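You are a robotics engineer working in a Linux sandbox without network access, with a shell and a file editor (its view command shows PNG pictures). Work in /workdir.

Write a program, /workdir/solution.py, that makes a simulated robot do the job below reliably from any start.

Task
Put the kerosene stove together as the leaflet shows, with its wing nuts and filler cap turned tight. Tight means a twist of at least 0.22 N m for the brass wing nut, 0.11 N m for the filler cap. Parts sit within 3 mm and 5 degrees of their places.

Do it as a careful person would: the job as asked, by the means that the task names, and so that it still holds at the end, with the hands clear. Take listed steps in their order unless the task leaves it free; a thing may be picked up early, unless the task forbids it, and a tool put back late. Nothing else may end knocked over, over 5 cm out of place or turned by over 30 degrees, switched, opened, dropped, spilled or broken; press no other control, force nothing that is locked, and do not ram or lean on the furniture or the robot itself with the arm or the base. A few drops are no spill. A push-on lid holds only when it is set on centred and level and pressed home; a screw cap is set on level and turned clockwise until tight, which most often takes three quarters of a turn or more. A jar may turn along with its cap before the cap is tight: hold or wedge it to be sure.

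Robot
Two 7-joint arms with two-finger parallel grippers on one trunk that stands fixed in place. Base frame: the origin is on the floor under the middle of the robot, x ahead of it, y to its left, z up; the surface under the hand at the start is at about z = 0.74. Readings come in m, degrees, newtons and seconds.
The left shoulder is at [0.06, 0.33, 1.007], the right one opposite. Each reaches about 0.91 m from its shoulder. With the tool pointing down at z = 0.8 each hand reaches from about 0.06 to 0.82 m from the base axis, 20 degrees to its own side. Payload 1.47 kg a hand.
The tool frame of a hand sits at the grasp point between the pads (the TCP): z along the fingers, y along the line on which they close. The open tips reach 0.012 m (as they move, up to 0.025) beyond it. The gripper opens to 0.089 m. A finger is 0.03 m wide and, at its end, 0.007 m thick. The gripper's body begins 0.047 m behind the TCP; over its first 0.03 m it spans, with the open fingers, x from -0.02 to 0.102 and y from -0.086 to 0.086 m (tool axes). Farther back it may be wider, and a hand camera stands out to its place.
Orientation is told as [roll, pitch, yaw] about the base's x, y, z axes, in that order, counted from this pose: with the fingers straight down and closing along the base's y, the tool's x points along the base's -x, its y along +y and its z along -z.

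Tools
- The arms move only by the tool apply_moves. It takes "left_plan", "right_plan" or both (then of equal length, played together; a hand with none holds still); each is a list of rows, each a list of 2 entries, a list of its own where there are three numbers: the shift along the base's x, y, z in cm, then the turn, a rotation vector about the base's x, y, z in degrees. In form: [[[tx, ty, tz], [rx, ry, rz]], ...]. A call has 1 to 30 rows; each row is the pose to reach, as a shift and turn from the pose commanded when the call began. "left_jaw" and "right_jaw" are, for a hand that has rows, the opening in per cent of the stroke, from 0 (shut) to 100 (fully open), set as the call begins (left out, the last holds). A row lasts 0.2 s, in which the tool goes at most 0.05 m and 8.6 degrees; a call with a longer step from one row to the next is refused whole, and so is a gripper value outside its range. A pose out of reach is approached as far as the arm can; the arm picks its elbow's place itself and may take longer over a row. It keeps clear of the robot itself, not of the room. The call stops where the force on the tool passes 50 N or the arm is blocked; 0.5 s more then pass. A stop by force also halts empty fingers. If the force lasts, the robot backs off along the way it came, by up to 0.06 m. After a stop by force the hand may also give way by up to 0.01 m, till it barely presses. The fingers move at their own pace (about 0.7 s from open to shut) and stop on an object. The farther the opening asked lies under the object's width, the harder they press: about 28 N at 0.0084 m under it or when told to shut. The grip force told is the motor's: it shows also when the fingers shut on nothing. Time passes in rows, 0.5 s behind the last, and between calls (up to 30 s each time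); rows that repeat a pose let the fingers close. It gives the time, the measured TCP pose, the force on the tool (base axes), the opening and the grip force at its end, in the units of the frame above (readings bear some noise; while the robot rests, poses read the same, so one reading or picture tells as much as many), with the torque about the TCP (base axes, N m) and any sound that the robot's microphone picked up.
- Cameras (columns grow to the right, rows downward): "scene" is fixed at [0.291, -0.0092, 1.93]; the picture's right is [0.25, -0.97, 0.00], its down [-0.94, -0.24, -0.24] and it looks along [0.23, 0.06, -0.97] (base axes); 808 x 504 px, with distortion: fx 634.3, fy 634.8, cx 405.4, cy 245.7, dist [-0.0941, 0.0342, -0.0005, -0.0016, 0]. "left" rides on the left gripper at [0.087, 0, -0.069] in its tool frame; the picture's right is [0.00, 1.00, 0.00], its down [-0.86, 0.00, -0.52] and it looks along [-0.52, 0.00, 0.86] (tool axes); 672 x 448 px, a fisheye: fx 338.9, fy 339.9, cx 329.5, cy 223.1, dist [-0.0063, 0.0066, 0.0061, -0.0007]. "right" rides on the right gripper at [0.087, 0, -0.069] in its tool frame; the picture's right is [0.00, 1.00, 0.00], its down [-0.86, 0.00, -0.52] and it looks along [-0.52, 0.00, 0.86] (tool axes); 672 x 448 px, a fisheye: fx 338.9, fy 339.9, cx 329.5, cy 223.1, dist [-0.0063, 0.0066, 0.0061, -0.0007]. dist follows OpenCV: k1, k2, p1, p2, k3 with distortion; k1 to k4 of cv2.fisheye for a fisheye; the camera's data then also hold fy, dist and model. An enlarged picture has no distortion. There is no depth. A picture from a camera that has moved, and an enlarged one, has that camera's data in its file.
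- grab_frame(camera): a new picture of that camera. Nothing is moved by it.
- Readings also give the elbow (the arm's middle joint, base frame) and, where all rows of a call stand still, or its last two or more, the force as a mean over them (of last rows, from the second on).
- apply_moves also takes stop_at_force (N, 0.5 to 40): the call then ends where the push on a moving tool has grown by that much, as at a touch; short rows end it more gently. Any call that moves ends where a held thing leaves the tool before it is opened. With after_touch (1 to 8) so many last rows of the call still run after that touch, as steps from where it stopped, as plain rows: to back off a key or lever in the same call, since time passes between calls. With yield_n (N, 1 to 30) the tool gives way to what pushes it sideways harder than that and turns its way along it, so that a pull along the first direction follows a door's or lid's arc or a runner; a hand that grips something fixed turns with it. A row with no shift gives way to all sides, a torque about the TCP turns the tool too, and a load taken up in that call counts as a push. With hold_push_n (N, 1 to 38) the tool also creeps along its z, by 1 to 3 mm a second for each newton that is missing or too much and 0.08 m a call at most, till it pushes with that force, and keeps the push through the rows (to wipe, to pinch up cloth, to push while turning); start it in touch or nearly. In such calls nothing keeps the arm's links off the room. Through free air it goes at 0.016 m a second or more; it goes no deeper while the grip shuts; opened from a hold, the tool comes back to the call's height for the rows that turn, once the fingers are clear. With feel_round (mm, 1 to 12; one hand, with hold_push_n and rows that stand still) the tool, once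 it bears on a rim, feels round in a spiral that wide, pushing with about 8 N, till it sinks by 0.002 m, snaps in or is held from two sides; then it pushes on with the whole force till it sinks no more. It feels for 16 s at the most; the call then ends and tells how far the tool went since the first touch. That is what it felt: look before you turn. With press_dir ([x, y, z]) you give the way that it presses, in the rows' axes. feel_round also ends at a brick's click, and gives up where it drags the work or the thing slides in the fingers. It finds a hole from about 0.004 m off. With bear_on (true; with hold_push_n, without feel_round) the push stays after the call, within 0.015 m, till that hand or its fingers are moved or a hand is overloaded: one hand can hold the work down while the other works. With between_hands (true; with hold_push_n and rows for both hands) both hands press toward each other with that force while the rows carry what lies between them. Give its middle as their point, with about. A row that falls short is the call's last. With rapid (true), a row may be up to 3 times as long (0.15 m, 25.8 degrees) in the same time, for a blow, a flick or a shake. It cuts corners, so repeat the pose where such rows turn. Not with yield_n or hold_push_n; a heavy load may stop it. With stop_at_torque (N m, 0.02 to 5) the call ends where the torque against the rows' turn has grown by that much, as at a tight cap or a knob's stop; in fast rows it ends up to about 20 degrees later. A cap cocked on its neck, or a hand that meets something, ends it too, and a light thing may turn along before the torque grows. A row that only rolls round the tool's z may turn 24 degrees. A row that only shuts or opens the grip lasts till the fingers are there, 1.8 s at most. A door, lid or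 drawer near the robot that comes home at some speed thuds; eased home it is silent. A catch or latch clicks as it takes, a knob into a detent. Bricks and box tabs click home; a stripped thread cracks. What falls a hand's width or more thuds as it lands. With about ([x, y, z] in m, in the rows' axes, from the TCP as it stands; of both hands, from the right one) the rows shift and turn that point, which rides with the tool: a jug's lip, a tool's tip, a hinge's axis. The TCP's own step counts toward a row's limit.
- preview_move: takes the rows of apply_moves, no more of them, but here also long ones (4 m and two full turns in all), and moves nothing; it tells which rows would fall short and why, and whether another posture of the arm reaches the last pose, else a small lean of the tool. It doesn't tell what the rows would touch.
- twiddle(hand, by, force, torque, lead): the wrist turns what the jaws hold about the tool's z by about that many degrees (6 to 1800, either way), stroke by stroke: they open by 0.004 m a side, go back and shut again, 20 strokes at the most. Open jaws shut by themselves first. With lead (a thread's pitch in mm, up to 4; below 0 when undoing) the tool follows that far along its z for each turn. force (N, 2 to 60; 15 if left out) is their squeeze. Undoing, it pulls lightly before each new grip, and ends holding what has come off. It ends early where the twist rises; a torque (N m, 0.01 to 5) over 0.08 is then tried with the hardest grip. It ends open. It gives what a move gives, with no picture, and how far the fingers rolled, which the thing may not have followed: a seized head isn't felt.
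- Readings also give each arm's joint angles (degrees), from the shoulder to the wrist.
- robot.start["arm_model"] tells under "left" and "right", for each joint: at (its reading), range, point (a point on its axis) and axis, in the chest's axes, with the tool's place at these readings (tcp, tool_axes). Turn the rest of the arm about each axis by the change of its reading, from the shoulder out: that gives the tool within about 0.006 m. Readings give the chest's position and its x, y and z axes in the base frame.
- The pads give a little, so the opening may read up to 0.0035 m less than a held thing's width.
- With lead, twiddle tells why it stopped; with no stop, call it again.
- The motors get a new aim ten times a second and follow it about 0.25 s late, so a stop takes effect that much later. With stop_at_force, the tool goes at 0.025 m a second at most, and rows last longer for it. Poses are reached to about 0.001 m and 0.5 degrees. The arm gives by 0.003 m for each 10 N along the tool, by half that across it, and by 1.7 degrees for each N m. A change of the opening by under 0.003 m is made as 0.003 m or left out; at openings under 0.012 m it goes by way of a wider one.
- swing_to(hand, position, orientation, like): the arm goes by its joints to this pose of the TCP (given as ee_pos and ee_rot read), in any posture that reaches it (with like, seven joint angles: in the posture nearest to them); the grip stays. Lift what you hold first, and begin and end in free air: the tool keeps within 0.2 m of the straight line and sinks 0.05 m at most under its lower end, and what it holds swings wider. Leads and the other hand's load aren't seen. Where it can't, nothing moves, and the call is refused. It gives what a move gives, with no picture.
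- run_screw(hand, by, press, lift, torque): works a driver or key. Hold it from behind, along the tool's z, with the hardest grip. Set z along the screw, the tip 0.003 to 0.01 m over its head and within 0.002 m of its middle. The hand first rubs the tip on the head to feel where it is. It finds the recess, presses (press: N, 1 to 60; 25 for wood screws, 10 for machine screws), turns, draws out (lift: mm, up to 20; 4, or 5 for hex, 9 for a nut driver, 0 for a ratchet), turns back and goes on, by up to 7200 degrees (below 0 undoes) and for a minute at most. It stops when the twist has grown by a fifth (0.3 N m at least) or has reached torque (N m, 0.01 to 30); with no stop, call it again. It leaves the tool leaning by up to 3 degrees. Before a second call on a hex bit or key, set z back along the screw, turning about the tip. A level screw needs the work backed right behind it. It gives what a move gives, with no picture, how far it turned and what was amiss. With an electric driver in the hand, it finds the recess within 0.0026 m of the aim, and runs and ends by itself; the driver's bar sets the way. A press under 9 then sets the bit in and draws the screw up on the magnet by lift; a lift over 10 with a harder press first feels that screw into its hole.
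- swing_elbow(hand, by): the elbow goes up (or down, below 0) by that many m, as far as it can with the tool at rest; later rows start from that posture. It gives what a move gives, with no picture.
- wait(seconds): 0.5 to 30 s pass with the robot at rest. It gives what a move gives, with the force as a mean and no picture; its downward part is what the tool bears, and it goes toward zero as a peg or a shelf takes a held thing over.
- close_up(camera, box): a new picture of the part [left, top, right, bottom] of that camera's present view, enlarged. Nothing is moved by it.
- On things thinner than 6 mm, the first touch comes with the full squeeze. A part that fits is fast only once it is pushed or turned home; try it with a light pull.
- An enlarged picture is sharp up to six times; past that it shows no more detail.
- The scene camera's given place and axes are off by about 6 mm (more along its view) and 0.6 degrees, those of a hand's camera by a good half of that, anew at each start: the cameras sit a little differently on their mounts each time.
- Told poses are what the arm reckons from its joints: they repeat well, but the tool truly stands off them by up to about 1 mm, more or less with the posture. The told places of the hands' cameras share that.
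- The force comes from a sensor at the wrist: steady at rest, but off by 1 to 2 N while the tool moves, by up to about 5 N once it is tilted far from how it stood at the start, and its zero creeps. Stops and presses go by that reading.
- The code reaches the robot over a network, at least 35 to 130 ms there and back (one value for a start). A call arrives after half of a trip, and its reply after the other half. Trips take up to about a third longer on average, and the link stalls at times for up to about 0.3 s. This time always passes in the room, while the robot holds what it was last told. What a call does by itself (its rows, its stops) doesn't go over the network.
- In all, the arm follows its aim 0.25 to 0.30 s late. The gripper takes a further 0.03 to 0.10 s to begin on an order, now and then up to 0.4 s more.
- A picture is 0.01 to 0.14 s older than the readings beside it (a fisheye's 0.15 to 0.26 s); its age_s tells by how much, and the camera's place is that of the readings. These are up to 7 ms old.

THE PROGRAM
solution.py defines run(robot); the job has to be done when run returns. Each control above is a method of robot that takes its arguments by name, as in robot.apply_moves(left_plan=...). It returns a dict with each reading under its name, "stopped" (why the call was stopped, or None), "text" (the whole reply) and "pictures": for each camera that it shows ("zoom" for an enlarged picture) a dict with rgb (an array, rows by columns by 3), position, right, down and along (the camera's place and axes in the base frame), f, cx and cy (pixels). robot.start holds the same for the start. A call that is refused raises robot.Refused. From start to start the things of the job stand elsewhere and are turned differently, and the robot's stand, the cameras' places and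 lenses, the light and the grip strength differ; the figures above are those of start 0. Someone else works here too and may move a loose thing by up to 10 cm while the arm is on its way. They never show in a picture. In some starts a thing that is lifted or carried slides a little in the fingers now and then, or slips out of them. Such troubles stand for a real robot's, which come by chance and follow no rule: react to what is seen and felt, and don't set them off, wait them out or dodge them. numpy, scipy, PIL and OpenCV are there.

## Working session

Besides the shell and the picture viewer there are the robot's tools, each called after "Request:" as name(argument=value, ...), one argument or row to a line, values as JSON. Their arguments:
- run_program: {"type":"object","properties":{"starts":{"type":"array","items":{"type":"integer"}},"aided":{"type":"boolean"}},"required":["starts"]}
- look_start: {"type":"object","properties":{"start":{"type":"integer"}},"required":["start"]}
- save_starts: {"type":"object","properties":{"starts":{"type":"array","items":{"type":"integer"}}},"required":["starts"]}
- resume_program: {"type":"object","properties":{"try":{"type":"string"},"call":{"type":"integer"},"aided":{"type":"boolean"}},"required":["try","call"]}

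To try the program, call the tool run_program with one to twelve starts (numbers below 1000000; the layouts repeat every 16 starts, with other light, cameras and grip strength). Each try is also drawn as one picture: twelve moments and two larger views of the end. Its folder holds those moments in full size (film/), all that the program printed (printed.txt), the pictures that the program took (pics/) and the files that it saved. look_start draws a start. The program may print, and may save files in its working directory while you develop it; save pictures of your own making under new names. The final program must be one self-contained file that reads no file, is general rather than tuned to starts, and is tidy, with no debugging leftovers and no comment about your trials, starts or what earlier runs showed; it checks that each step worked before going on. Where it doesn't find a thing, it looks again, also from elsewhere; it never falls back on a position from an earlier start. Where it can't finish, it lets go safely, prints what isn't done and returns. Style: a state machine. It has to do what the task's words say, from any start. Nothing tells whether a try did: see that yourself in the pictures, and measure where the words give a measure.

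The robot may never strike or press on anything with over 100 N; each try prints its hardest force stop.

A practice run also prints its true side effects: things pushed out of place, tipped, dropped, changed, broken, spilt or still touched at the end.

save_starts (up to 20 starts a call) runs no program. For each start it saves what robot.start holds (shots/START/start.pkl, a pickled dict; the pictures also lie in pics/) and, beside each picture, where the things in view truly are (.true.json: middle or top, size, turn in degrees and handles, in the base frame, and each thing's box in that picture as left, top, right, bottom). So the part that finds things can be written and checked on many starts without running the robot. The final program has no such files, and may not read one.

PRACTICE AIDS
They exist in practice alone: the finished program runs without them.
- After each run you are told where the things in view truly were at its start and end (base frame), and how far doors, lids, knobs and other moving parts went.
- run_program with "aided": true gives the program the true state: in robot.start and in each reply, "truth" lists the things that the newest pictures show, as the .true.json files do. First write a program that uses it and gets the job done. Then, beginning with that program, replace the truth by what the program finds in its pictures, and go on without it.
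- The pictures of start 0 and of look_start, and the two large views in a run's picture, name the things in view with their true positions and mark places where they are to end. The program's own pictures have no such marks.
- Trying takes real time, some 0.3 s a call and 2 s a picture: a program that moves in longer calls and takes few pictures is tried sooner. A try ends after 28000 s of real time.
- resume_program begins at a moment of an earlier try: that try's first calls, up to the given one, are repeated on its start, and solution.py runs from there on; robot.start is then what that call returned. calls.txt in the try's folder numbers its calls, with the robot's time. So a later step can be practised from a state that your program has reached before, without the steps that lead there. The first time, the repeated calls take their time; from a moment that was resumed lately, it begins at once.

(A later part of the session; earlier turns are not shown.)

Request:
run_program(
  starts=[197,198,199,200,201,202,203,204,205,206],
)

```text
start 197: the program ran to its end; ended at 1898 s after 930 calls; force stops 0; side effects: none; picture: runs/083_start197/film.png
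truly, at the start (base frame, m): stove tank middle [0.482, 0.057, 0.845], turned -90.0 degrees; stove wick middle [0.335, 0.479, 0.778], turned -82.0 degrees; stove wick middle [0.34, 0.448, 0.778], turned -82.0 degrees; stove wick middle [0.344, 0.416, 0.778], turned -82.0 degrees; stove wick middle [0.349, 0.384, 0.778], turned -82.0 degrees; stove wick middle [0.353, 0.353, 0.778], turned -82.0 degrees; stove wick middle [0.358, 0.321, 0.778], turned -82.0 degrees; fuel dipstick middle [0.325, 0.311, 0.746], turned -170.0 degrees; narrow flame sleeve middle [0.438, -0.412, 0.774], turned -22.0 degrees; flame spreader middle [0.543, -0.424, 0.754], turned 110.0 degrees; wide flame sleeve middle [0.324, -0.384, 0.779], turned -16.0 degrees; stove chimney middle [0.342, -0.165, 0.782], turned -92.0 degrees; stove top plate middle [0.552, 0.33, 0.746], turned 93.0 degrees; pan ring middle [0.548, -0.227, 0.76], turned -102.0 degrees; brass wing nut middle [0.283, 0.192, 0.749], turned -19.0 degrees; brass wing nut middle [0.318, -0.029, 0.749], turned 110.0 degrees
truly, at the end (base frame, m): stove tank middle [0.482, 0.057, 0.845], turned -90.0 degrees; stove wick middle [0.482, 0.023, 0.83], turned 82.0 degrees; stove wick middle [0.512, 0.074, 0.83], turned 63.0 degrees; stove wick middle [0.482, 0.09, 0.83], turned -88.0 degrees; stove wick middle [0.453, 0.074, 0.83], turned 166.0 degrees; stove wick middle [0.452, 0.04, 0.83], turned 166.0 degrees; fuel dipstick middle [0.529, -0.025, 0.825], turned 105.0 degrees; narrow flame sleeve middle [0.482, 0.056, 0.872], turned -112.0 degrees; flame spreader middle [0.482, 0.057, 0.912], turned 110.0 degrees; wide flame sleeve middle [0.482, 0.057, 0.877], turned -108.0 degrees; stove chimney middle [0.483, 0.057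, 0.88], turned -122.0 degrees; stove top plate middle [0.482, 0.058, 0.936], turned 30.0 degrees; pan ring middle [0.478, 0.066, 0.946], turned 108.0 degrees; brass wing nut middle [0.434, -0.026, 0.942], turned -149.0 degrees; brass wing nut middle [0.578, 0.057, 0.942], turned -32.0 degrees; brass wing nut middle [0.434, 0.14, 0.942], turned -90.0 degrees
Done: wick.
Done: wick.
Done: wick.
Done: wick.
Done: wick.
Done: wick.
Done: dipstick.
Done: cap.
Done: narrow sleeve.
Done: spreader.
Done: wide sleeve.
Setback: the chimney didn't come up with the hand.
Done: chimney.
The nut stands elsewhere now.
Done: plate.
Done: nut.
Setback: the nut didn't come up with the hand.
Done: nut.
Done: nut.
Done: pan ring.
The stove is put together.

start 198: the program ran to its end; ended at 1637 s after 785 calls; force stops 0; side effects: none; picture: runs/083_start198/film.png
truly, at the start (base frame, m): stove tank middle [0.59, 0.128, 0.845], turned -90.0 degrees; stove wick middle [0.426, 0.47, 0.778], turned -94.0 degrees; stove wick middle [0.423, 0.438, 0.778], turned -94.0 degrees; stove wick middle [0.421, 0.406, 0.778], turned -94.0 degrees; stove wick middle [0.418, 0.374, 0.778], turned -94.0 degrees; stove wick middle [0.416, 0.342, 0.778], turned -94.0 degrees; stove wick middle [0.413, 0.31, 0.778], turned -94.0 degrees; fuel dipstick middle [0.455, 0.434, 0.746], turned 164.0 degrees; narrow flame sleeve middle [0.543, -0.365, 0.774], turned -111.0 degrees; flame spreader middle [0.698, -0.393, 0.754], turned -163.0 degrees; wide flame sleeve middle [0.464, -0.256, 0.779], turned -78.0 degrees; stove chimney middle [0.432, -0.109, 0.782], turned -85.0 degrees; stove top plate middle [0.66, 0.447, 0.746], turned -114.0 degrees; pan ring middle [0.656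, -0.182, 0.76], turned -101.0 degrees; brass wing nut middle [0.41, 0.198, 0.749], turned -52.0 degrees; brass wing nut middle [0.39, 0.122, 0.749], turned 37.0 degrees
truly, at the end (base frame, m): stove tank middle [0.59, 0.128, 0.845], turned -90.0 degrees; stove wick middle [0.561, 0.145, 0.83], turned 150.0 degrees; fuel dipstick middle [0.637, 0.046, 0.825], turned 136.0 degrees; narrow flame sleeve middle [0.589, 0.129, 0.872], turned 23.0 degrees; flame spreader middle [0.589, 0.128, 0.912], turned -28.0 degrees; wide flame sleeve middle [0.589, 0.128, 0.877], turned -137.0 degrees; stove chimney middle [0.59, 0.128, 0.88], turned 4.0 degrees; stove top plate middle [0.589, 0.13, 0.936], turned -90.0 degrees; pan ring middle [0.596, 0.134, 0.946], turned 36.0 degrees; brass wing nut middle [0.541, 0.045, 0.942], turned -141.0 degrees; brass wing nut middle [0.686, 0.128, 0.942], turned 161.0 degrees; brass wing nut middle [0.542, 0.212, 0.942], turned 102.0 degrees; filler cap middle [0.497, 0.129, 0.811], turned -96.0 degrees; wick block middle [0.406, 0.359, 0.755], turned -84.0 degrees
Done: wick.
Done: wick.
Done: wick.
Done: wick.
Done: wick.
Done: wick.
Done: dipstick.
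Done: cap.
Done: narrow sleeve.
Done: spreader.
Done: wide sleeve.
Done: chimney.
Done: plate.
Setback: the fingers didn't close on the nut as they should.
The nut stands elsewhere now.
Done: nut.
Done: nut.
Done: nut.
Done: pan ring.
The stove is put together.

start 199: the program ran to its end; ended at 3645 s after 1412 calls; force stops 0; side effects: stove nut on the floor; picture: runs/083_start199/film.png
truly, at the start (base frame, m): stove tank middle [0.625, 0.05, 0.845], turned -90.0 degrees; stove wick middle [0.503, 0.401, 0.778], turned -91.0 degrees; stove wick middle [0.502, 0.369, 0.778], turned -91.0 degrees; stove wick middle [0.502, 0.337, 0.778], turned -91.0 degrees; stove wick middle [0.501, 0.305, 0.778], turned -91.0 degrees; stove wick middle [0.5, 0.273, 0.778], turned -91.0 degrees; stove wick middle [0.499, 0.241, 0.778], turned -91.0 degrees; fuel dipstick middle [0.424, 0.472, 0.746], turned -138.0 degrees; narrow flame sleeve middle [0.773, -0.458, 0.774], turned 50.0 degrees; flame spreader middle [0.593, -0.445, 0.754], turned -96.0 degrees; wide flame sleeve middle [0.515, -0.323, 0.779], turned 160.0 degrees; stove chimney middle [0.503, -0.15, 0.782], turned -90.0 degrees; stove top plate middle [0.698, 0.352, 0.746], turned 163.0 degrees; pan ring middle [0.705, -0.215, 0.76], turned -80.0 degrees; brass wing nut middle [0.428, 0.177, 0.749], turned 95.0 degrees; brass wing nut middle [0.473, 0.127, 0.749], turned -39.0 degrees
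truly, at the end (base frame, m): stove tank middle [0.568, 0.051, 0.845], turned -85.0 degrees; stove wick middle [0.54, 0.031, 0.83], turned 34.0 degrees; fuel dipstick middle [0.622, -0.026, 0.825], turned 140.0 degrees; narrow flame sleeve middle [0.568, 0.051, 0.872], turned 26.0 degrees; flame spreader middle [0.568, 0.051, 0.912], turned 90.0 degrees; wide flame sleeve middle [0.568, 0.05, 0.877], turned -121.0 degrees; stove chimney middle [0.567, 0.05, 0.88], turned 5.0 degrees; stove top plate middle [0.566, 0.052, 0.936], turned -84.0 degrees; pan ring middle [0.705, -0.215, 0.76], turned -80.0 degrees; brass wing nut middle [0.512, 0.129, 0.942], turned 124.0 degrees; brass wing nut middle [0.663, 0.06, 0.942], turned -11.0 degrees; filler cap middle [0.475, 0.042, 0.811], turned -130.0 degrees; wick block middle [0.412, 0.334, 0.755], turned -138.0 degrees
Done: wick.
Done: wick.
Done: wick.
Done: wick.
Done: wick.
Done: wick.
Done: dipstick.
Done: cap.
Done: narrow sleeve.
Done: spreader.
Done: wide sleeve.
Done: chimney.
The rack stands elsewhere now.
Done: plate.
Done: nut.
Done: nut.
Setback: the nut isn't where it was.
Looking again for the nut.
Looking again for the nut.
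Looking again for the nut.
Looking again for the nut.
Looking again for the nut.
Looking again for the nut.
Looking again for the nut.
Not done: nut, pan ring.

start 200: the program ran to its end; ended at 1578 s after 755 calls; force stops 0; side effects: none; picture: runs/083_start200/film.png
truly, at the start (base frame, m): stove tank middle [0.505, 0.015, 0.845], turned -89.0 degrees; stove wick middle [0.376, 0.421, 0.778], turned -81.0 degrees; stove wick middle [0.381, 0.39, 0.778], turned -81.0 degrees; stove wick middle [0.385, 0.358, 0.778], turned -81.0 degrees; stove wick middle [0.39, 0.327, 0.778], turned -81.0 degrees; stove wick middle [0.395, 0.295, 0.778], turned -81.0 degrees; stove wick middle [0.4, 0.263, 0.778], turned -81.0 degrees; fuel dipstick middle [0.332, 0.453, 0.746], turned 117.0 degrees; narrow flame sleeve middle [0.397, -0.494, 0.774], turned -129.0 degrees; flame spreader middle [0.617, -0.436, 0.754], turned -27.0 degrees; wide flame sleeve middle [0.408, -0.353, 0.779], turned -80.0 degrees; stove chimney middle [0.386, -0.186, 0.782], turned -89.0 degrees; stove top plate middle [0.617, 0.37, 0.746], turned -119.0 degrees; pan ring middle [0.594, -0.24, 0.76], turned -98.0 degrees; brass wing nut middle [0.342, -0.086, 0.749], turned -64.0 degrees; brass wing nut middle [0.314, 0.25, 0.749], turned 94.0 degrees
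truly, at the end (base frame, m): stove tank middle [0.505, 0.015, 0.845], turned -89.0 degrees; stove wick middle [0.534, 0.032, 0.83], turned -158.0 degrees; stove wick middle [0.505, 0.048, 0.83], turned -88.0 degrees; stove wick middle [0.476, 0.031, 0.83], turned 152.0 degrees; stove wick middle [0.476, -0.002, 0.83], turned 31.0 degrees; fuel dipstick middle [0.553, -0.066, 0.825], turned 151.0 degrees; narrow flame sleeve middle [0.505, 0.014, 0.872], turned 139.0 degrees; flame spreader middle [0.505, 0.013, 0.912], turned 2.0 degrees; wide flame sleeve middle [0.505, 0.014, 0.877], turned 55.0 degrees; stove chimney middle [0.505, 0.014, 0.88], turned 17.0 degrees; stove top plate middle [0.507, 0.014, 0.936], turned 31.0 degrees; pan ring middle [0.504, 0.024, 0.946], turned 108.0 degrees; brass wing nut middle [0.456, 0.097, 0.942], turned -79.0 degrees; brass wing nut middle [0.458, -0.069, 0.942], turned 43.0 degrees; brass wing nut middle [0.601, 0.016, 0.942], turned 162.0 degrees; filler cap middle [0.412, 0.014, 0.811], turned 104.0 degrees
Done: wick.
Done: wick.
Done: wick.
Done: wick.
Done: wick.
Done: wick.
Done: dipstick.
Done: cap.
Done: narrow sleeve.
Setback: the fingers didn't close on the spreader as they should.
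Setback: the spreader isn't where it was.
Done: spreader.
Done: wide sleeve.
Done: chimney.
Done: plate.
Done: nut.
Done: nut.
The rack stands elsewhere now.
Done: nut.
Done: pan ring.
The stove is put together.

start 201: the program ran to its end; ended at 1432 s after 700 calls; force stops 0; side effects: none; picture: runs/083_start201/film.png
truly, at the start (base frame, m): stove tank middle [0.575, 0.2, 0.845], turned -90.0 degrees; stove wick middle [0.405, 0.577, 0.778], turned -86.0 degrees; stove wick middle [0.408, 0.545, 0.778], turned -86.0 degrees; stove wick middle [0.41, 0.513, 0.778], turned -86.0 degrees; stove wick middle [0.412, 0.481, 0.778], turned -86.0 degrees; stove wick middle [0.414, 0.449, 0.778], turned -86.0 degrees; stove wick middle [0.416, 0.417, 0.778], turned -86.0 degrees; fuel dipstick middle [0.477, 0.528, 0.746], turned 81.0 degrees; narrow flame sleeve middle [0.517, -0.27, 0.774], turned 130.0 degrees; flame spreader middle [0.645, -0.268, 0.754], turned 37.0 degrees; wide flame sleeve middle [0.398, -0.212, 0.779], turned 161.0 degrees; stove chimney middle [0.457, -0.006, 0.782], turned -85.0 degrees; stove top plate middle [0.68, 0.49, 0.746], turned -25.0 degrees; pan ring middle [0.65, -0.073, 0.76], turned -80.0 degrees; brass wing nut middle [0.419, 0.255, 0.749], turned 142.0 degrees; brass wing nut middle [0.498, -0.201, 0.749], turned 154.0 degrees
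truly, at the end (base frame, m): stove tank middle [0.575, 0.2, 0.845], turned -90.0 degrees; stove wick middle [0.575, 0.166, 0.83], turned 119.0 degrees; stove wick middle [0.604, 0.183, 0.83], turned 148.0 degrees; stove wick middle [0.604, 0.217, 0.83], turned -150.0 degrees; stove wick middle [0.545, 0.183, 0.83], turned -15.0 degrees; fuel dipstick middle [0.622, 0.118, 0.825], turned 135.0 degrees; narrow flame sleeve middle [0.574, 0.2, 0.872], turned 70.0 degrees; flame spreader middle [0.574, 0.201, 0.912], turned -157.0 degrees; wide flame sleeve middle [0.575, 0.2, 0.877], turned 146.0 degrees; stove chimney middle [0.575, 0.2, 0.88], turned 81.0 degrees; stove top plate middle [0.575, 0.199, 0.936], turned 30.0 degrees; pan ring middle [0.572, 0.19, 0.946], turned -108.0 degrees; brass wing nut middle [0.671, 0.2, 0.942], turned -31.0 degrees; brass wing nut middle [0.527, 0.117, 0.942], turned -142.0 degrees; brass wing nut middle [0.527, 0.283, 0.942], turned -76.0 degrees; filler cap middle [0.482, 0.2, 0.811], turned 139.0 degrees
Done: wick.
Done: wick.
Done: wick.
Done: wick.
Done: wick.
Done: wick.
Done: dipstick.
Done: cap.
Done: narrow sleeve.
Done: spreader.
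Done: wide sleeve.
Done: chimney.
Done: plate.
Done: nut.
Done: nut.
Done: nut.
Done: pan ring.
The stove is put together.

start 202: the program ran to its end; ended at 1531 s after 742 calls; force stops 0; side effects: none; picture: runs/083_start202/film.png
truly, at the start (base frame, m): stove tank middle [0.564, 0.116, 0.845], turned -97.0 degrees; stove wick middle [0.362, 0.513, 0.778], turned -85.0 degrees; stove wick middle [0.364, 0.481, 0.778], turned -85.0 degrees; stove wick middle [0.367, 0.449, 0.778], turned -85.0 degrees; stove wick middle [0.369, 0.417, 0.778], turned -85.0 degrees; stove wick middle [0.372, 0.385, 0.778], turned -85.0 degrees; stove wick middle [0.374, 0.353, 0.778], turned -85.0 degrees; fuel dipstick middle [0.318, -0.029, 0.746], turned -74.0 degrees; narrow flame sleeve middle [0.593, -0.286, 0.774], turned 74.0 degrees; flame spreader middle [0.447, -0.374, 0.754], turned 18.0 degrees; wide flame sleeve middle [0.386, -0.229, 0.779], turned 103.0 degrees; stove chimney middle [0.408, -0.094, 0.782], turned -178.0 degrees; stove top plate middle [0.595, 0.439, 0.746], turned 95.0 degrees; pan ring middle [0.601, -0.128, 0.76], turned -85.0 degrees; brass wing nut middle [0.36, 0.247, 0.749], turned -164.0 degrees; brass wing nut middle [0.356, 0.197, 0.749], turned -23.0 degrees
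truly, at the end (base frame, m): stove tank middle [0.564, 0.116, 0.845], turned -97.0 degrees; stove wick middle [0.56, 0.083, 0.83], turned -96.0 degrees; stove wick middle [0.591, 0.096, 0.83], turned 147.0 degrees; stove wick middle [0.533, 0.103, 0.83], turned 143.0 degrees; fuel dipstick middle [0.601, 0.029, 0.825], turned 144.0 degrees; narrow flame sleeve middle [0.565, 0.117, 0.872], turned -158.0 degrees; flame spreader middle [0.565, 0.118, 0.912], turned -49.0 degrees; wide flame sleeve middle [0.564, 0.116, 0.877], turned -40.0 degrees; stove chimney middle [0.564, 0.116, 0.88], turned -156.0 degrees; stove top plate middle [0.563, 0.117, 0.936], turned 143.0 degrees; pan ring middle [0.559, 0.11, 0.946], turned -115.0 degrees; brass wing nut middle [0.659, 0.105, 0.942], turned 142.0 degrees; brass wing nut middle [0.526, 0.205, 0.942], turned 1.0 degrees; brass wing nut middle [0.506, 0.04, 0.942], turned 29.0 degrees; filler cap middle [0.472, 0.128, 0.811], turned 97.0 degrees; wick block middle [0.369, 0.423, 0.755], turned -85.0 degrees
Done: wick.
Done: wick.
Done: wick.
Done: wick.
Done: wick.
Done: wick.
Done: dipstick.
Done: cap.
Done: narrow sleeve.
Done: spreader.
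Done: wide sleeve.
Done: chimney.
Done: plate.
Done: nut.
Done: nut.
Done: nut.
Done: pan ring.
The stove is put together.

start 203: the program ran to its end; ended at 1628 s after 813 calls; force stops 0; side effects: none; picture: runs/083_start203/film.png
truly, at the start (base frame, m): stove tank middle [0.714, 0.162, 0.845], turned -89.0 degrees; stove wick middle [0.561, 0.54, 0.778], turned -94.0 degrees; stove wick middle [0.559, 0.508, 0.778], turned -94.0 degrees; stove wick middle [0.557, 0.476, 0.778], turned -94.0 degrees; stove wick middle [0.554, 0.444, 0.778], turned -94.0 degrees; stove wick middle [0.552, 0.413, 0.778], turned -94.0 degrees; stove wick middle [0.55, 0.381, 0.778], turned -94.0 degrees; fuel dipstick middle [0.513, 0.387, 0.746], turned -9.0 degrees; narrow flame sleeve middle [0.635, -0.354, 0.774], turned -13.0 degrees; flame spreader middle [0.773, -0.327, 0.754], turned -127.0 degrees; wide flame sleeve middle [0.589, -0.206, 0.779], turned -80.0 degrees; stove chimney middle [0.619, -0.06, 0.782], turned -93.0 degrees; stove top plate middle [0.755, 0.42, 0.746], turned -90.0 degrees; pan ring middle [0.814, -0.156, 0.76], turned -93.0 degrees; brass wing nut middle [0.682, 0.583, 0.749], turned -80.0 degrees; brass wing nut middle [0.559, 0.249, 0.749], turned 36.0 degrees
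truly, at the end (base frame, m): stove tank middle [0.603, 0.17, 0.845], turned -90.0 degrees; stove wick middle [0.603, 0.136, 0.83], turned -84.0 degrees; stove wick middle [0.633, 0.153, 0.83], turned 150.0 degrees; stove wick middle [0.632, 0.187, 0.83], turned 38.0 degrees; stove wick middle [0.603, 0.204, 0.83], turned -78.0 degrees; stove wick middle [0.574, 0.187, 0.83], turned 152.0 degrees; stove wick middle [0.574, 0.153, 0.83], turned -152.0 degrees; fuel dipstick middle [0.65, 0.088, 0.825], turned 165.0 degrees; narrow flame sleeve middle [0.603, 0.171, 0.872], turned 123.0 degrees; flame spreader middle [0.603, 0.171, 0.912], turned -125.0 degrees; wide flame sleeve middle [0.603, 0.171, 0.877], turned -52.0 degrees; stove chimney middle [0.603, 0.17, 0.88], turned -168.0 degrees; stove top plate middle [0.603, 0.171, 0.936], turned 150.0 degrees; pan ring middle [0.61, 0.166, 0.946], turned -36.0 degrees; brass wing nut middle [0.699, 0.17, 0.942], turned -107.0 degrees; brass wing nut middle [0.555, 0.253, 0.942], turned 63.0 degrees
Done: wick.
Done: wick.
Done: wick.
Done: wick.
Done: wick.
Done: wick.
Done: dipstick.
Done: cap.
Done: narrow sleeve.
Done: spreader.
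Done: wide sleeve.
Done: chimney.
Setback: the fingers didn't close on the plate as they should.
The plate stands elsewhere now.
Done: plate.
Done: nut.
Done: nut.
Done: nut.
Done: pan ring.
The stove is put together.

start 204: the program ran to its end; ended at 1516 s after 720 calls; force stops 0; side effects: none; picture: runs/083_start204/film.png
truly, at the start (base frame, m): stove tank middle [0.544, 0.228, 0.845], turned -83.0 degrees; stove wick middle [0.373, 0.568, 0.778], turned -89.0 degrees; stove wick middle [0.373, 0.536, 0.778], turned -89.0 degrees; stove wick middle [0.374, 0.504, 0.778], turned -89.0 degrees; stove wick middle [0.374, 0.472, 0.778], turned -89.0 degrees; stove wick middle [0.374, 0.44, 0.778], turned -89.0 degrees; stove wick middle [0.375, 0.408, 0.778], turned -89.0 degrees; fuel dipstick middle [0.37, 0.65, 0.746], turned 61.0 degrees; narrow flame sleeve middle [0.487, -0.241, 0.774], turned -174.0 degrees; flame spreader middle [0.673, -0.234, 0.754], turned 25.0 degrees; wide flame sleeve middle [0.392, -0.136, 0.779], turned -112.0 degrees; stove chimney middle [0.386, 0.014, 0.782], turned -97.0 degrees; stove top plate middle [0.581, 0.501, 0.746], turned 93.0 degrees; pan ring middle [0.6, -0.036, 0.76], turned 102.0 degrees; brass wing nut middle [0.387, 0.212, 0.749], turned -109.0 degrees; brass wing nut middle [0.429, 0.556, 0.749], turned -87.0 degrees
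truly, at the end (base frame, m): stove tank middle [0.544, 0.228, 0.845], turned -83.0 degrees; stove wick middle [0.575, 0.215, 0.83], turned 157.0 degrees; stove wick middle [0.571, 0.249, 0.83], turned -143.0 degrees; stove wick middle [0.54, 0.262, 0.83], turned -82.0 degrees; stove wick middle [0.513, 0.241, 0.83], turned 129.0 degrees; fuel dipstick middle [0.601, 0.153, 0.825], turned 172.0 degrees; narrow flame sleeve middle [0.544, 0.228, 0.872], turned 118.0 degrees; flame spreader middle [0.544, 0.227, 0.912], turned 18.0 degrees; wide flame sleeve middle [0.544, 0.228, 0.877], turned 46.0 degrees; stove chimney middle [0.544, 0.228, 0.88], turned -30.0 degrees; stove top plate middle [0.544, 0.229, 0.936], turned 37.0 degrees; pan ring middle [0.543, 0.219, 0.946], turned -101.0 degrees; brass wing nut middle [0.64, 0.24, 0.942], turned -13.0 degrees; brass wing nut middle [0.486, 0.305, 0.942], turned -81.0 degrees; brass wing nut middle [0.507, 0.14, 0.942], turned 48.0 degrees; filler cap middle [0.452, 0.217, 0.811], turned 94.0 degrees
Done: wick.
Done: wick.
Done: wick.
Done: wick.
Done: wick.
Done: wick.
Done: dipstick.
Done: cap.
Done: narrow sleeve.
Done: spreader.
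Done: wide sleeve.
Done: chimney.
Done: plate.
Done: nut.
Done: nut.
Done: nut.
Done: pan ring.
The stove is put together.

start 205: the program ran to its end; ended at 1680 s after 804 calls; force stops 0; side effects: none; picture: runs/083_start205/film.png
truly, at the start (base frame, m): stove tank middle [0.575, 0.05, 0.845], turned -90.0 degrees; stove wick middle [0.442, 0.409, 0.778], turned -95.0 degrees; stove wick middle [0.439, 0.377, 0.778], turned -95.0 degrees; stove wick middle [0.437, 0.345, 0.778], turned -95.0 degrees; stove wick middle [0.434, 0.313, 0.778], turned -95.0 degrees; stove wick middle [0.431, 0.282, 0.778], turned -95.0 degrees; stove wick middle [0.428, 0.25, 0.778], turned -95.0 degrees; fuel dipstick middle [0.375, 0.341, 0.746], turned -1.0 degrees; narrow flame sleeve middle [0.61, -0.355, 0.774], turned -68.0 degrees; flame spreader middle [0.635, -0.485, 0.754], turned 152.0 degrees; wide flame sleeve middle [0.429, -0.325, 0.779], turned -57.0 degrees; stove chimney middle [0.454, -0.149, 0.782], turned -95.0 degrees; stove top plate middle [0.626, 0.346, 0.746], turned -98.0 degrees; pan ring middle [0.665, -0.178, 0.76], turned -88.0 degrees; brass wing nut middle [0.427, 0.153, 0.749], turned 93.0 degrees; brass wing nut middle [0.426, 0.11, 0.749], turned 170.0 degrees
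truly, at the end (base frame, m): stove tank middle [0.571, 0.058, 0.845], turned -87.0 degrees; stove wick middle [0.573, 0.024, 0.83], turned -86.0 degrees; stove wick middle [0.601, 0.042, 0.83], turned -12.0 degrees; stove wick middle [0.6, 0.076, 0.83], turned 32.0 degrees; stove wick middle [0.57, 0.092, 0.83], turned -101.0 degrees; stove wick middle [0.541, 0.073, 0.83], turned 148.0 degrees; stove wick middle [0.543, 0.039, 0.83], turned -147.0 degrees; fuel dipstick middle [0.622, -0.022, 0.825], turned -163.0 degrees; narrow flame sleeve middle [0.572, 0.057, 0.872], turned -81.0 degrees; flame spreader middle [0.573, 0.057, 0.912], turned -175.0 degrees; wide flame sleeve middle [0.57, 0.058, 0.877], turned -116.0 degrees; stove chimney middle [0.572, 0.058, 0.88], turned 13.0 degrees; stove top plate middle [0.572, 0.059, 0.936], turned 153.0 degrees; pan ring middle [0.569, 0.05, 0.946], turned -105.0 degrees; brass wing nut middle [0.52, 0.138, 0.942], turned -74.0 degrees; brass wing nut middle [0.527, -0.028, 0.942], turned 34.0 degrees
Setback: the nut didn't come up with the hand.
Done: wick.
Done: wick.
Done: wick.
Done: wick.
Done: wick.
Done: wick.
Done: dipstick.
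Done: cap.
Done: narrow sleeve.
Setback: the right hand was stopped on its way (stopped in row 5 (right hand): the held thing left the tool; the commanded pose is now the measured one).
Done: spreader.
Done: wide sleeve.
Done: chimney.
Done: plate.
Done: nut.
Done: nut.
Done: nut.
Done: pan ring.
The stove is put together.

start 206: the program ran to its end; ended at 1518 s after 763 calls; force stops 0; side effects: none; picture: runs/083_start206/film.png
truly, at the start (base frame, m): stove tank middle [0.653, 0.205, 0.845], turned -92.0 degrees; stove wick middle [0.411, 0.544, 0.778], turned -93.0 degrees; stove wick middle [0.41, 0.512, 0.778], turned -93.0 degrees; stove wick middle [0.408, 0.48, 0.778], turned -93.0 degrees; stove wick middle [0.406, 0.448, 0.778], turned -93.0 degrees; stove wick middle [0.405, 0.416, 0.778], turned -93.0 degrees; stove wick middle [0.403, 0.384, 0.778], turned -93.0 degrees; fuel dipstick middle [0.387, 0.653, 0.746], turned -76.0 degrees; narrow flame sleeve middle [0.557, -0.304, 0.774], turned -111.0 degrees; flame spreader middle [0.669, -0.262, 0.754], turned 165.0 degrees; wide flame sleeve middle [0.48, -0.134, 0.779], turned 87.0 degrees; stove chimney middle [0.434, 0.031, 0.782], turned -94.0 degrees; stove top plate middle [0.606, 0.599, 0.746], turned 174.0 degrees; pan ring middle [0.651, -0.027, 0.76], turned -93.0 degrees; brass wing nut middle [0.697, 0.364, 0.749], turned 173.0 degrees; brass wing nut middle [0.451, 0.18, 0.749], turned 140.0 degrees
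truly, at the end (base frame, m): stove tank middle [0.611, 0.215, 0.845], turned -93.0 degrees; stove wick middle [0.609, 0.182, 0.83], turned -93.0 degrees; stove wick middle [0.639, 0.197, 0.83], turned 119.0 degrees; stove wick middle [0.642, 0.231, 0.83], turned -153.0 degrees; stove wick middle [0.58, 0.2, 0.83], turned 25.0 degrees; fuel dipstick middle [0.653, 0.131, 0.825], turned 161.0 degrees; narrow flame sleeve middle [0.612, 0.215, 0.872], turned 21.0 degrees; flame spreader middle [0.611, 0.215, 0.912], turned -64.0 degrees; wide flame sleeve middle [0.612, 0.216, 0.877], turned 50.0 degrees; stove chimney middle [0.611, 0.215, 0.88], turned -82.0 degrees; stove top plate middle [0.611, 0.214, 0.936], turned 147.0 degrees; pan ring middle [0.609, 0.206, 0.946], turned -111.0 degrees; brass wing nut middle [0.568, 0.301, 0.942], turned 95.0 degrees; brass wing nut middle [0.707, 0.21, 0.942], turned 160.0 degrees; brass wing nut middle [0.558, 0.135, 0.942], turned -141.0 degrees; filler cap middle [0.518, 0.221, 0.811], turned -11.0 degrees
Done: wick.
Done: wick.
Done: wick.
Done: wick.
Done: wick.
Done: wick.
Done: dipstick.
Done: cap.
Done: narrow sleeve.
Done: spreader.
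Done: wide sleeve.
Done: chimney.
Done: plate.
Done: nut.
Done: nut.
Done: nut.
Done: pan ring.
The stove is put together.
```

View /workdir/runs/083_start199/film.png

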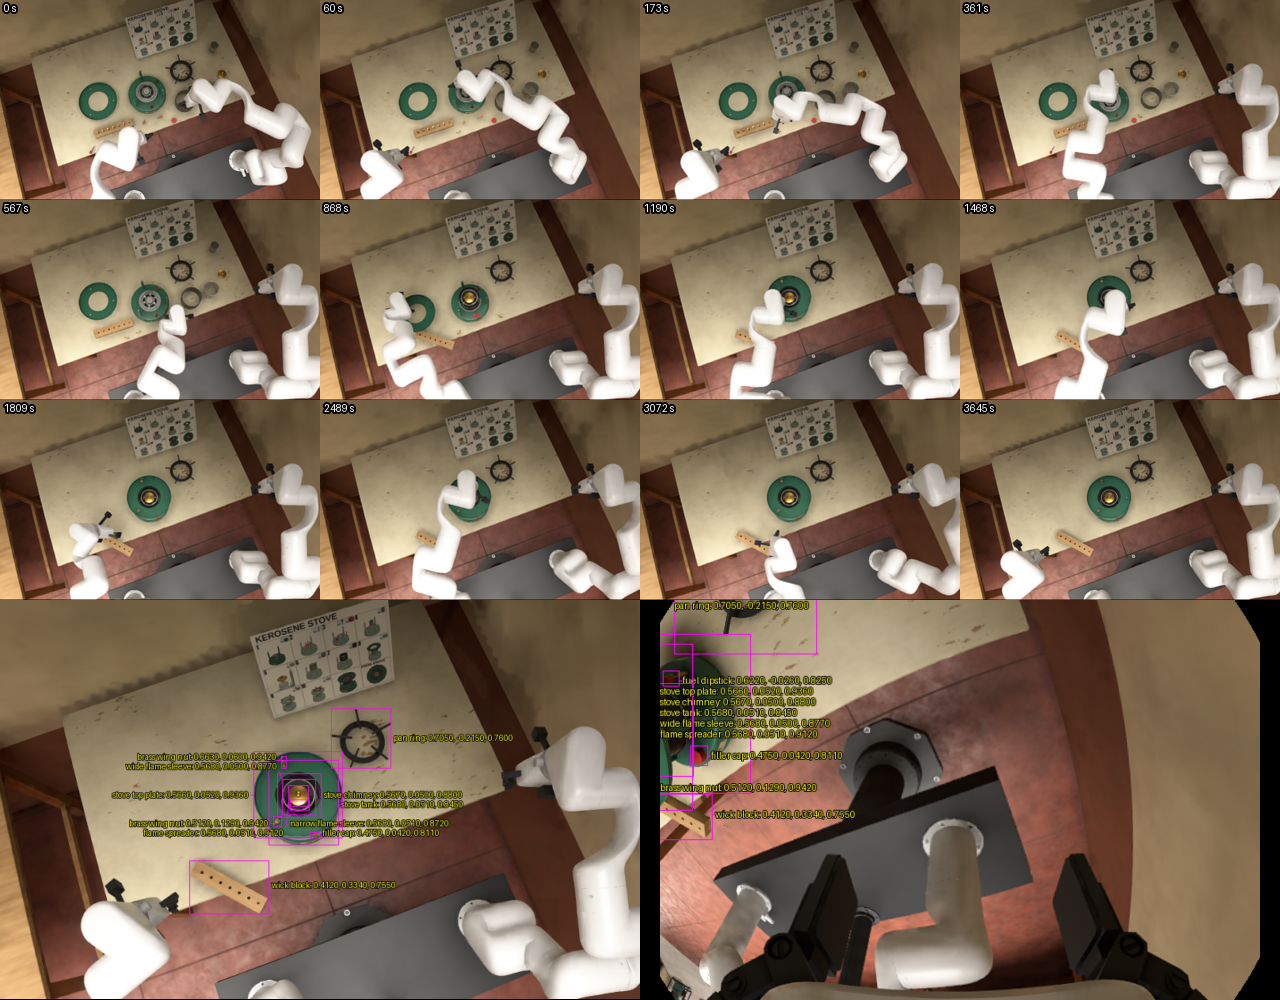

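```bash
cd /workdir; ls runs/083_start199 runs/083_start199/film; ls runs/083_start199/pics | grep png | sort -n | awk -F_ '$1<900' | tr '\n' ' '; head -3 runs/083_start199/calls.txt
```

```text
runs/083_start199:
calls.txt
film
film.png
pics
printed.txt
solution.py

runs/083_start199/film:
00_0s.png
01_60s.png
02_173s.png
03_361s.png
04_567s.png
05_868s.png
06_1190s.png
07_1468s.png
08_1809s.png
09_2489s.png
10_3072s.png
11_3645s.png
000_left.png 000_right.png 000_scene.png 009_left.png 011_left.png 014_left.png 016_left.png 018_left.png 023_right.png 026_right.png 028_right.png 031_right.png 033_right.png 036_zoom.png 038_zoom.png 041_zoom.png 043_zoom.png 049_zoom.png 051_zoom.png 054_zoom.png 056_zoom.png 061_zoom.png 064_zoom.png 066_zoom.png 072_right.png 073_zoom.png 080_right.png 081_zoom.png 090_right.png 091_zoom.png 098_right.png 099_zoom.png 109_left.png 110_zoom.png 119_left.png 123_left.png 124_zoom.png 130_left.png 132_zoom.png 140_left.png 141_zoom.png 150_left.png 152_left.png 153_zoom.png 160_left.png 162_zoom.png 168_zoom.png 171_left.png 172_zoom.png 178_left.png 180_zoom.png 187_zoom.png 189_left.png 190_zoom.png 198_left.png 200_zoom.png 206_zoom.png 209_left.png 210_zoom.png 217_left.png 219_zoom.png 226_zoom.png 228_left.png 229_zoom.png 235_left.png 237_zoom.png 244_zoom.png 246_left.png 247_zoom.png 255_left.png 257_zoom.png 263_zoom.png 268_left.png 269_zoom.png 275_left.png 276_zoom.png 283_left.png 284_zoom.png 291_left.png 293_zoom.png 299_zoom.png 301_left.png 302_zoom.png 309_left.png 311_zoom.png 317_zoom.png 322_zoom.png 325_zoom.png 385_right.png 386_zoom.png 392_right.png 394_zoom.png 400_zoom.png 402_right.png 403_zoom.png 410_right.png 412_zoom.png 418_zoom.png 420_right.png 421_zoom.png 428_right.png 430_zoom.png 436_zoom.png 440_left.png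 441_zoom.png 447_left.png 449_zoom.png 456_zoom.png 458_left.png 459_zoom.png 466_left.png 468_left.png 470_left.png 471_zoom.png 478_left.png 480_zoom.png 486_zoom.png 489_left.png 490_zoom.png 496_left.png 498_zoom.png 505_zoom.png 507_zoom.png 509_zoom.png 591_left.png 592_zoom.png 596_right.png 597_zoom.png 604_right.png 606_zoom.png 612_zoom.png 616_zoom.png 618_zoom.png 704_left.png 705_zoom.png 707_left.png 708_zoom.png 710_left.png 711_zoom.png 718_left.png 723_right.png 724_zoom.png 730_left.png 733_left.png 735_left.png 740_zoom.png 742_zoom.png 744_zoom.png 749_zoom.png 751_zoom.png 753_zoom.png 755_zoom.png 757_zoom.png 759_zoom.png 764_zoom.png 766_left.png 768_left.png 770_left.png 773_left.png 775_left.png 779_right.png 781_right.png 783_right.png 785_right.png 787_right.png 789_zoom.png 791_zoom.png 793_zoom.png 795_zoom.png 800_zoom.png 802_zoom.png 804_zoom.png 807_zoom.png 809_zoom.png 811_zoom.png 813_zoom.png 815_zoom.png 817_zoom.png 819_zoom.png 823_zoom.png 825_zoom.png 831_left.png 833_left.png 836_left.png 838_zoom.png 843_zoom.png 845_zoom.png 847_zoom.png 849_zoom.png 851_zoom.png 853_zoom.png 855_zoom.png 858_zoom.png 862_zoom.png 864_left.png 866_left.png 868_left.png 870_left.png 872_left.png 876_right.png 878_right.png 880_right.png 882_right.png 884_right.png 888_zoom.png 890_zoom.png 894_zoom.png 896_zoom.png 1 1.8 s apply_moves
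2 2.9 s apply_moves
3 6.4 s swing_to
```

```bash
cd /workdir && python - <<'E'
import cv2,numpy as np
r='runs/083_start199/'
a=[cv2.resize(cv2.imread(r+'film/'+f),(808,504))[170:420,170:545] for f in ('04_567s.png','05_868s.png')]
a=[cv2.resize(x,(672,448),interpolation=cv2.INTER_CUBIC) for x in a]
b=[cv2.imread(r+'pics/%d_left.png'%n) for n in (458,466,468,470)]
cv2.imwrite('v/n199.jpg',np.vstack([np.hstack(a),np.hstack(b[:2]),np.hstack(b[2:])]))
E
sed -n 455,480p runs/083_start199/calls.txt; grep -n "def in_the_way" -A 62 src/f_planner.py; grep -n "def drawn" -A 14 src/*.py; grep -n "def clear_away" -A 22 src/f_planner.py; grep -h "wick block" -c runs/083_start199/printed.txt
```

```text
455 914.6 s apply_moves
456 916.7 s apply_moves
457 918.0 s apply_moves
458 919.0 s apply_moves
459 920.2 s apply_moves
460 920.3 s close_up
461 925.0 s apply_moves
462 925.1 s close_up
463 932.0 s apply_moves
464 932.1 s close_up
465 936.4 s apply_moves
466 938.1 s apply_moves
467 939.3 s apply_moves
468 940.6 s apply_moves
469 943.2 s apply_moves
470 944.5 s apply_moves
471 947.3 s apply_moves
472 948.5 s apply_moves
473 951.3 s apply_moves
474 952.5 s apply_moves
475 955.4 s apply_moves
476 956.6 s apply_moves
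477 959.9 s apply_moves
478 961.1 s apply_moves
479 963.9 s apply_moves
480 964.9 s apply_moves
277:    def in_the_way(self, thing, goal):
278-        """What the thing would meet when drawn to the goal; it may come to lie on the rack."""
279-        skins = carry(drawn(thing.pose, goal)[::-3], thing.shape.skin)
280-        margins = {other: -4 * MM if other.kind == "rack" else other.distance(thing.skin, 7 * MM).min() - MM
281-                   for other in self.bench.others(thing, *self.bench.holders)}
282-        return [other for other, margin in margins.items() if other.distance(skins, 0.01).min() < margin]
283-
284-    def prop(self, plate, seat):
285-        """An errand toward having the plate's edge up on the rack, so that a finger gets under it; or None.
286-
287-        Lying flat, the plate is held by the very fingertips alone, which is only tried once this way has failed.
288-        """
289-        failed = sum(errand.thing is plate for errand in self.failures) % 5 >= 3
290-        if not lie_of(plate).on_table or failed and self.onward(plate, seat):
291-            return None
292-        options = []
293-        for rack, heading in itertools.product(self.bench.all("rack"), range(0, 360, 6)):
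294-            beyond = np.r_[polar(0.22, heading), 0] * (1, 0.6, 0)
295-            rest = np.clip(beyond, *rack.shape.bounds)
296-            spot, far = carry(rack.pose, rest + np.outer((0.099, 0.19), unit(beyond - rest)))
297-            edge = bearing(spot - far) - bearing(plate.pose[:3, 0])
298-            goal = propped(shifted(plate.pose, *(spot - plate.position)[:2]), edge, 7.7)
299-            if outside(self.bench.outline, far) < 0:
300-                options.append((self.in_the_way(plate, goal), length(spot - plate.position), edge, goal))
301-        for blockers, _, edge, goal in sorted(options, key=lambda option: (len(option[0]), option[1])):
302-            if movable(blockers) and self.onward(plate.at(goal), seat, self.bench.others(plate, *blockers)):
303-                errand = (self.clear_away(blockers, footprint(plate, plate.at(goal))) if blockers
304-                          else self.errand(plate, goal[None], grips=[grip.turned(edge) for grip in RIM_GRIPS]))
305-                if errand:
306-                    return errand
307-        return None
308-
309-    def uncover(self, part):
310-        """An errand that moves one of the neighbours away which keep the hands from a part, or None."""
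311-        outline, now = footprint(part), self.errand(part)
312-        neighbours = sorted(self.bench.others(part, self.bench.tank, *self.bench.holders),
313-                            key=lambda thing: gap(footprint(thing), outline))[:3]
314-
315-        def easier(*obstacles):
316-            then = self.errand(part, obstacles=list(obstacles))
317-            return then and (not now or then.effort < now.effort - 1)
318-
319-        for blockers in (*itertools.permutations(neighbours, 1), *itertools.permutations(neighbours, 2)):
320-            rest = self.bench.others(part, *blockers, *sum(map(self.bench.contents, blockers), []))
321-            first, helps = blockers[0], functools.partial(easier, *rest)
322-            if helps() and not helps(first):
323-                errand = self.nudge(first, part, helps) if first.kind == "rack" else self.relay(first, helps=helps)
324-                if errand:
325-                    return errand
326-        return None
327-
328-    def nudge(self, rack, part, helps):
329-        """An errand that slides the rack a little from its own place, so that the part beside it can be picked up."""
330-        if self.rack_home is None:
331-            self.rack_home = rack.pose
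332-        options = []
333-        for x, y, yaw in itertools.product((0, -20, 20, -35, 35), (0, -12, 12, -24, 24, -36, 36), (0, -10, 10)):
334-            moved = rack.at(self.rack_home @ frame((x * MM, y * MM, 0), yaw=yaw))
335-            on_table = outside(self.bench.outline, moved.position) < -8 * MM
336-            room = min(gap(footprint(moved), footprint(part)), 0.04)
337-            if math.hypot(x, y) < 41 and on_table and room > gap(footprint(rack), footprint(part)) + 5 * MM:
338-                options.append((0.3 * MM * (math.hypot(x, y) + abs(yaw)) - room, moved))
339-        for _, moved in sorted(options, key=lambda option: option[0]):
src/f_planner.py:11:def drawn(start, goal):
src/f_planner.py-12-    """The poses of a thing that is drawn along the table.
src/f_planner.py-13-
src/f_planner.py-14-    A plate that is to be propped goes with its edge raised, and ends just over its prop.
src/f_planner.py-15-    """
src/f_planner.py-16-    knots = [goal] if lean(goal) < 4 else [propped(pose, bearing(goal[2]), slant - lean(pose))
src/f_planner.py-17-                                           for pose, slant in ((start, 11), (goal, 11), (goal, lean(goal) + 0.6))]
src/f_planner.py-18-    return np.vstack([straight(*leg, 5 * MM, 1.5) for leg in itertools.pairwise([start, *knots])])
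src/f_planner.py-19-
src/f_planner.py-20-
src/f_planner.py-21-def movable(things):
src/f_planner.py-22-    return all(lie_of(thing).grips for thing in things)
src/f_planner.py-23-
src/f_planner.py-24-
src/f_planner.py-25-@dataclass
180:    def clear_away(self, blockers, outline):
181-        """An errand toward having the blockers out of the outline, or None."""
182-        if not movable(blockers):
183-            return None
184-        first = next(filter(self.errand, blockers), None)
185-        return self.relay(first, kept_free=[outline]) if first else self.uncover(blockers[0])
186-
187-    def overreach(self, shift):
188-        """By how much the farthest post is beyond the reach of an upright hand, once the tank is shifted."""
189-        posts = carry(self.bench.tank.pose, np.c_[POSTS, np.zeros(3)] * MM)[:, :2] + shift
190-        return np.min([length(posts - arm.shoulder[:2]) for arm in self.arms], 0).max() - POST_REACH
191-
192-    def fetch_tank_near(self):
193-        """An errand toward having all three posts within reach of an upright hand, or None.
194-
195-        The tank is drawn by its foremost stub, and may swing round behind it.
196-        """
197-        tank = self.bench.tank
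198-        if self.overreach(0) < (12 if self.bench.contents(tank) else 4) * MM:
199-            return None
200-        middle, stubs = tank.position[:2], np.array(list(HANDLES)) @ tank.pose[:2, :2].T * MM
201-        outlines = {thing: footprint(thing) for thing in self.bench.others(tank, *self.bench.holders)}
202-        base, options = footprint(tank), []
0
```

View /workdir/v/n199.jpg

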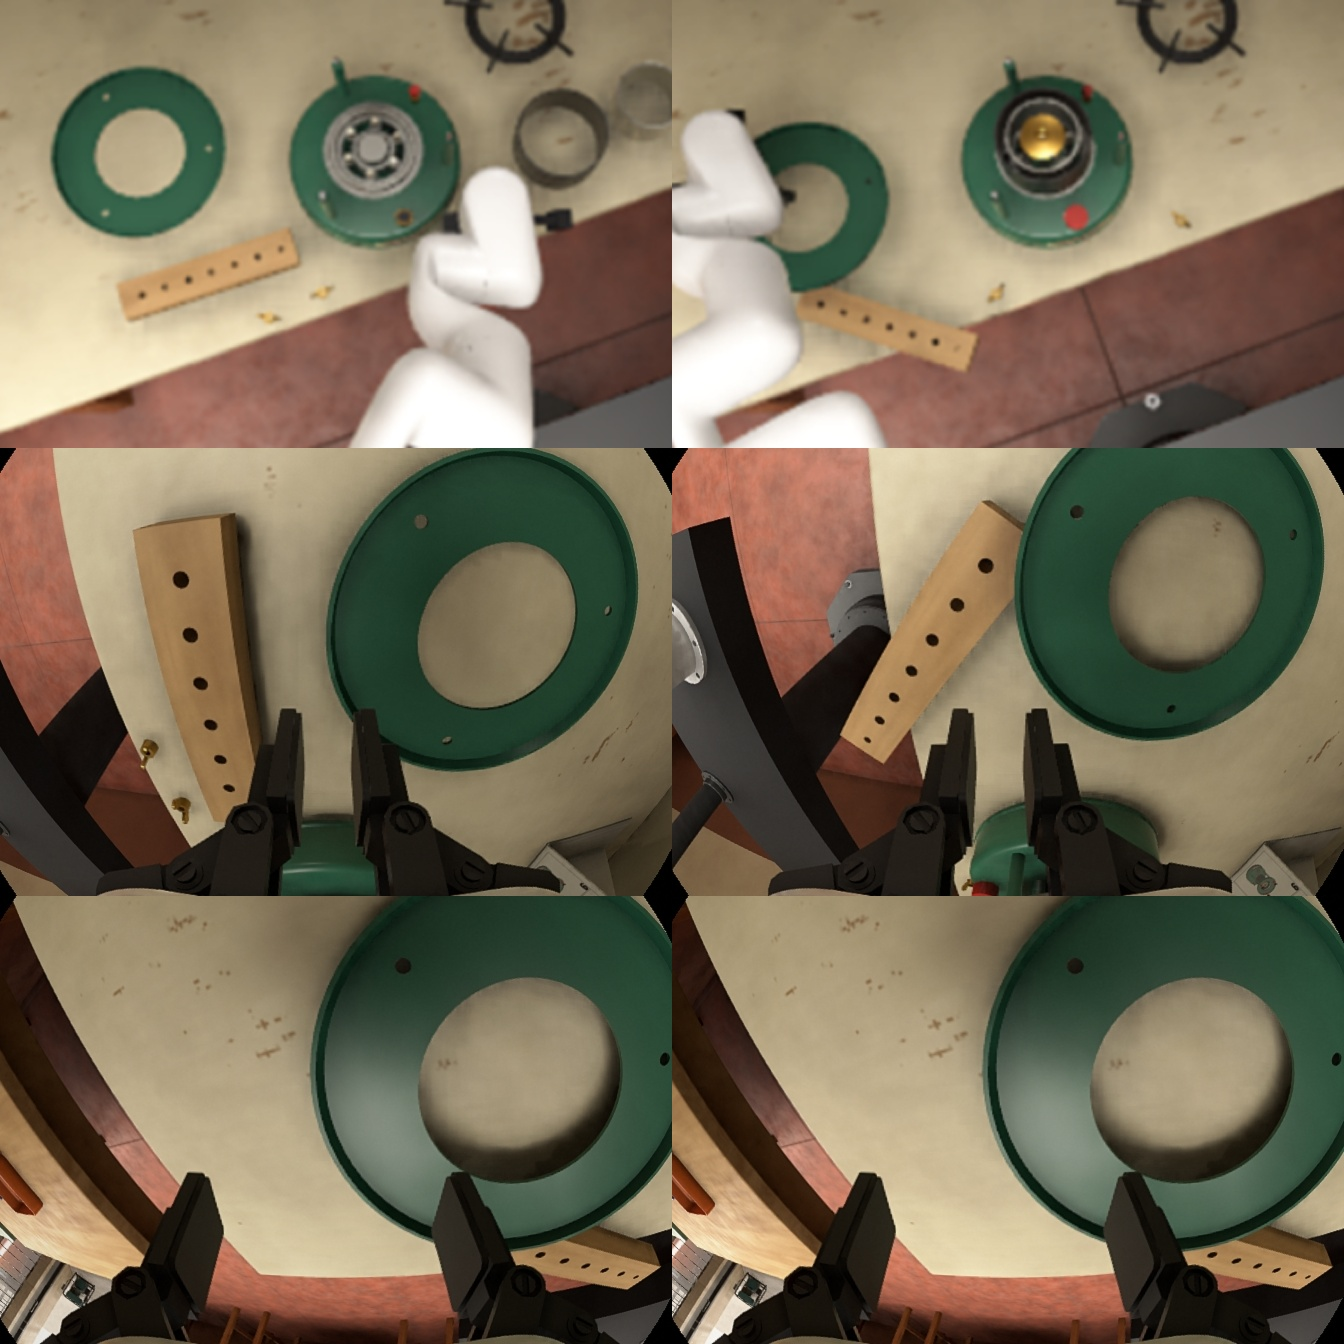

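```bash
cd /workdir && sed -n 400,432p runs/083_start199/calls.txt; cat runs/083_start199/pics/458_left.json | cut -c1-200;  echo; cat runs/083_start199/pics/466_left.json | cut -c1-200; echo; grep -n "RIM_GRIPS" -B1 -A4 src/b_parts.py; grep -n '"rack": Shape' -A4 src/b_parts.py; grep -l "rack stands elsewhere" runs/0[5-8]*/printed.txt | wc -l; grep -B1 -A1 "rack stands elsewhere" runs/0[5-8]*/printed.txt | cut -c1-110 | head -70
```

```text
400 804.7 s apply_moves
401 809.4 s apply_moves
402 810.4 s apply_moves
403 812.4 s apply_moves
404 816.3 s apply_moves
405 816.4 s grab_frame
406 817.6 s apply_moves
407 817.7 s close_up
408 820.1 s apply_moves
409 822.1 s apply_moves
410 825.6 s apply_moves
411 827.0 s apply_moves
412 828.6 s apply_moves
413 828.7 s close_up
414 836.2 s apply_moves
415 836.3 s grab_frame
416 836.5 s close_up
417 837.8 s apply_moves
418 842.4 s apply_moves
419 843.4 s apply_moves
420 849.4 s apply_moves
421 850.4 s apply_moves
422 852.2 s apply_moves
423 852.3 s grab_frame
424 858.7 s apply_moves
425 858.8 s grab_frame
426 861.5 s apply_moves
427 861.5 s grab_frame
428 861.7 s close_up
429 863.0 s apply_moves
430 867.6 s apply_moves
431 869.4 s apply_moves
432 871.5 s apply_moves
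{"position": [0.5808, 0.4416, 0.9334], "right": [0.9995, -0.0327, -0.004], "down": [-0.026, -0.8555, 0.5173], "along": [-0.0203, -0.5169, -0.8558], "f": 338.9, "cx": 329.5, "cy": 223.1, "fy": 339.9, "

{"position": [0.5256, 0.4422, 0.9675], "right": [0.9894, -0.0285, -0.1427], "down": [0.0489, -0.8582, 0.511], "along": [-0.137, -0.5125, -0.8477], "f": 338.9, "cx": 329.5, "cy": 223.1, "fy": 339.9, "d

235-RACK_GRIPS = [grip for x in (0, -32, 32) for grip in pinches((x, 0, 24), 12, 50, 64, cost=abs(x) / 32, draws=True)]
236:RIM_GRIPS = [grip for roll, aside in itertools.product((0, -12), (0, 15, -15, 30, -30))
237-             for rim in [frame(yaw=aside - 90) @ frame((0, 119 * MM, 8 * MM), roll)]
238-             for grip in pinches((0, 0, 0), 4, 5, 18, (0,), rim, abs(aside) / 8 + abs(roll) / 2, draws=True)]
239-HANDLES = {NECK: (70, 6, 21, (0, 15, -15)), GAUGE_TUBE: (76, 10, 13, (0, 15, -15)),
240-           **{spot: (130, 20, 14, (50, -45)) for spot in POSTS}}
39:    "rack": Shape(
40-        [Box((-120, 120), (-25, 25), (0, 32))],
41-        [polyline((-120, -25, z), (120, -25, z), (120, 25, z), (-120, 25, z), (-120, -25, z)) for z in (0, 32)],
42-        period=180),
43-    "wick": Shape([Tube(3.9, 0, 2, 58.5), Tube(3, 0, 0, 60)], [circle(4, 51.3)],
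4
runs/052_start126/printed.txt-Setback: the left hand was stopped on its way (stopped in row 22 (left hand): th
runs/052_start126/printed.txt:The rack stands elsewhere now.
runs/052_start126/printed.txt-The cap stands elsewhere now.
--
runs/058_start152/printed.txt-Done: nut.
runs/058_start152/printed.txt:The rack stands elsewhere now.
runs/058_start152/printed.txt-Done: nut.
--
runs/083_start199/printed.txt-Done: chimney.
runs/083_start199/printed.txt:The rack stands elsewhere now.
runs/083_start199/printed.txt-Done: plate.
--
runs/083_start200/printed.txt-Done: nut.
runs/083_start200/printed.txt:The rack stands elsewhere now.
runs/083_start200/printed.txt-Done: nut.
```

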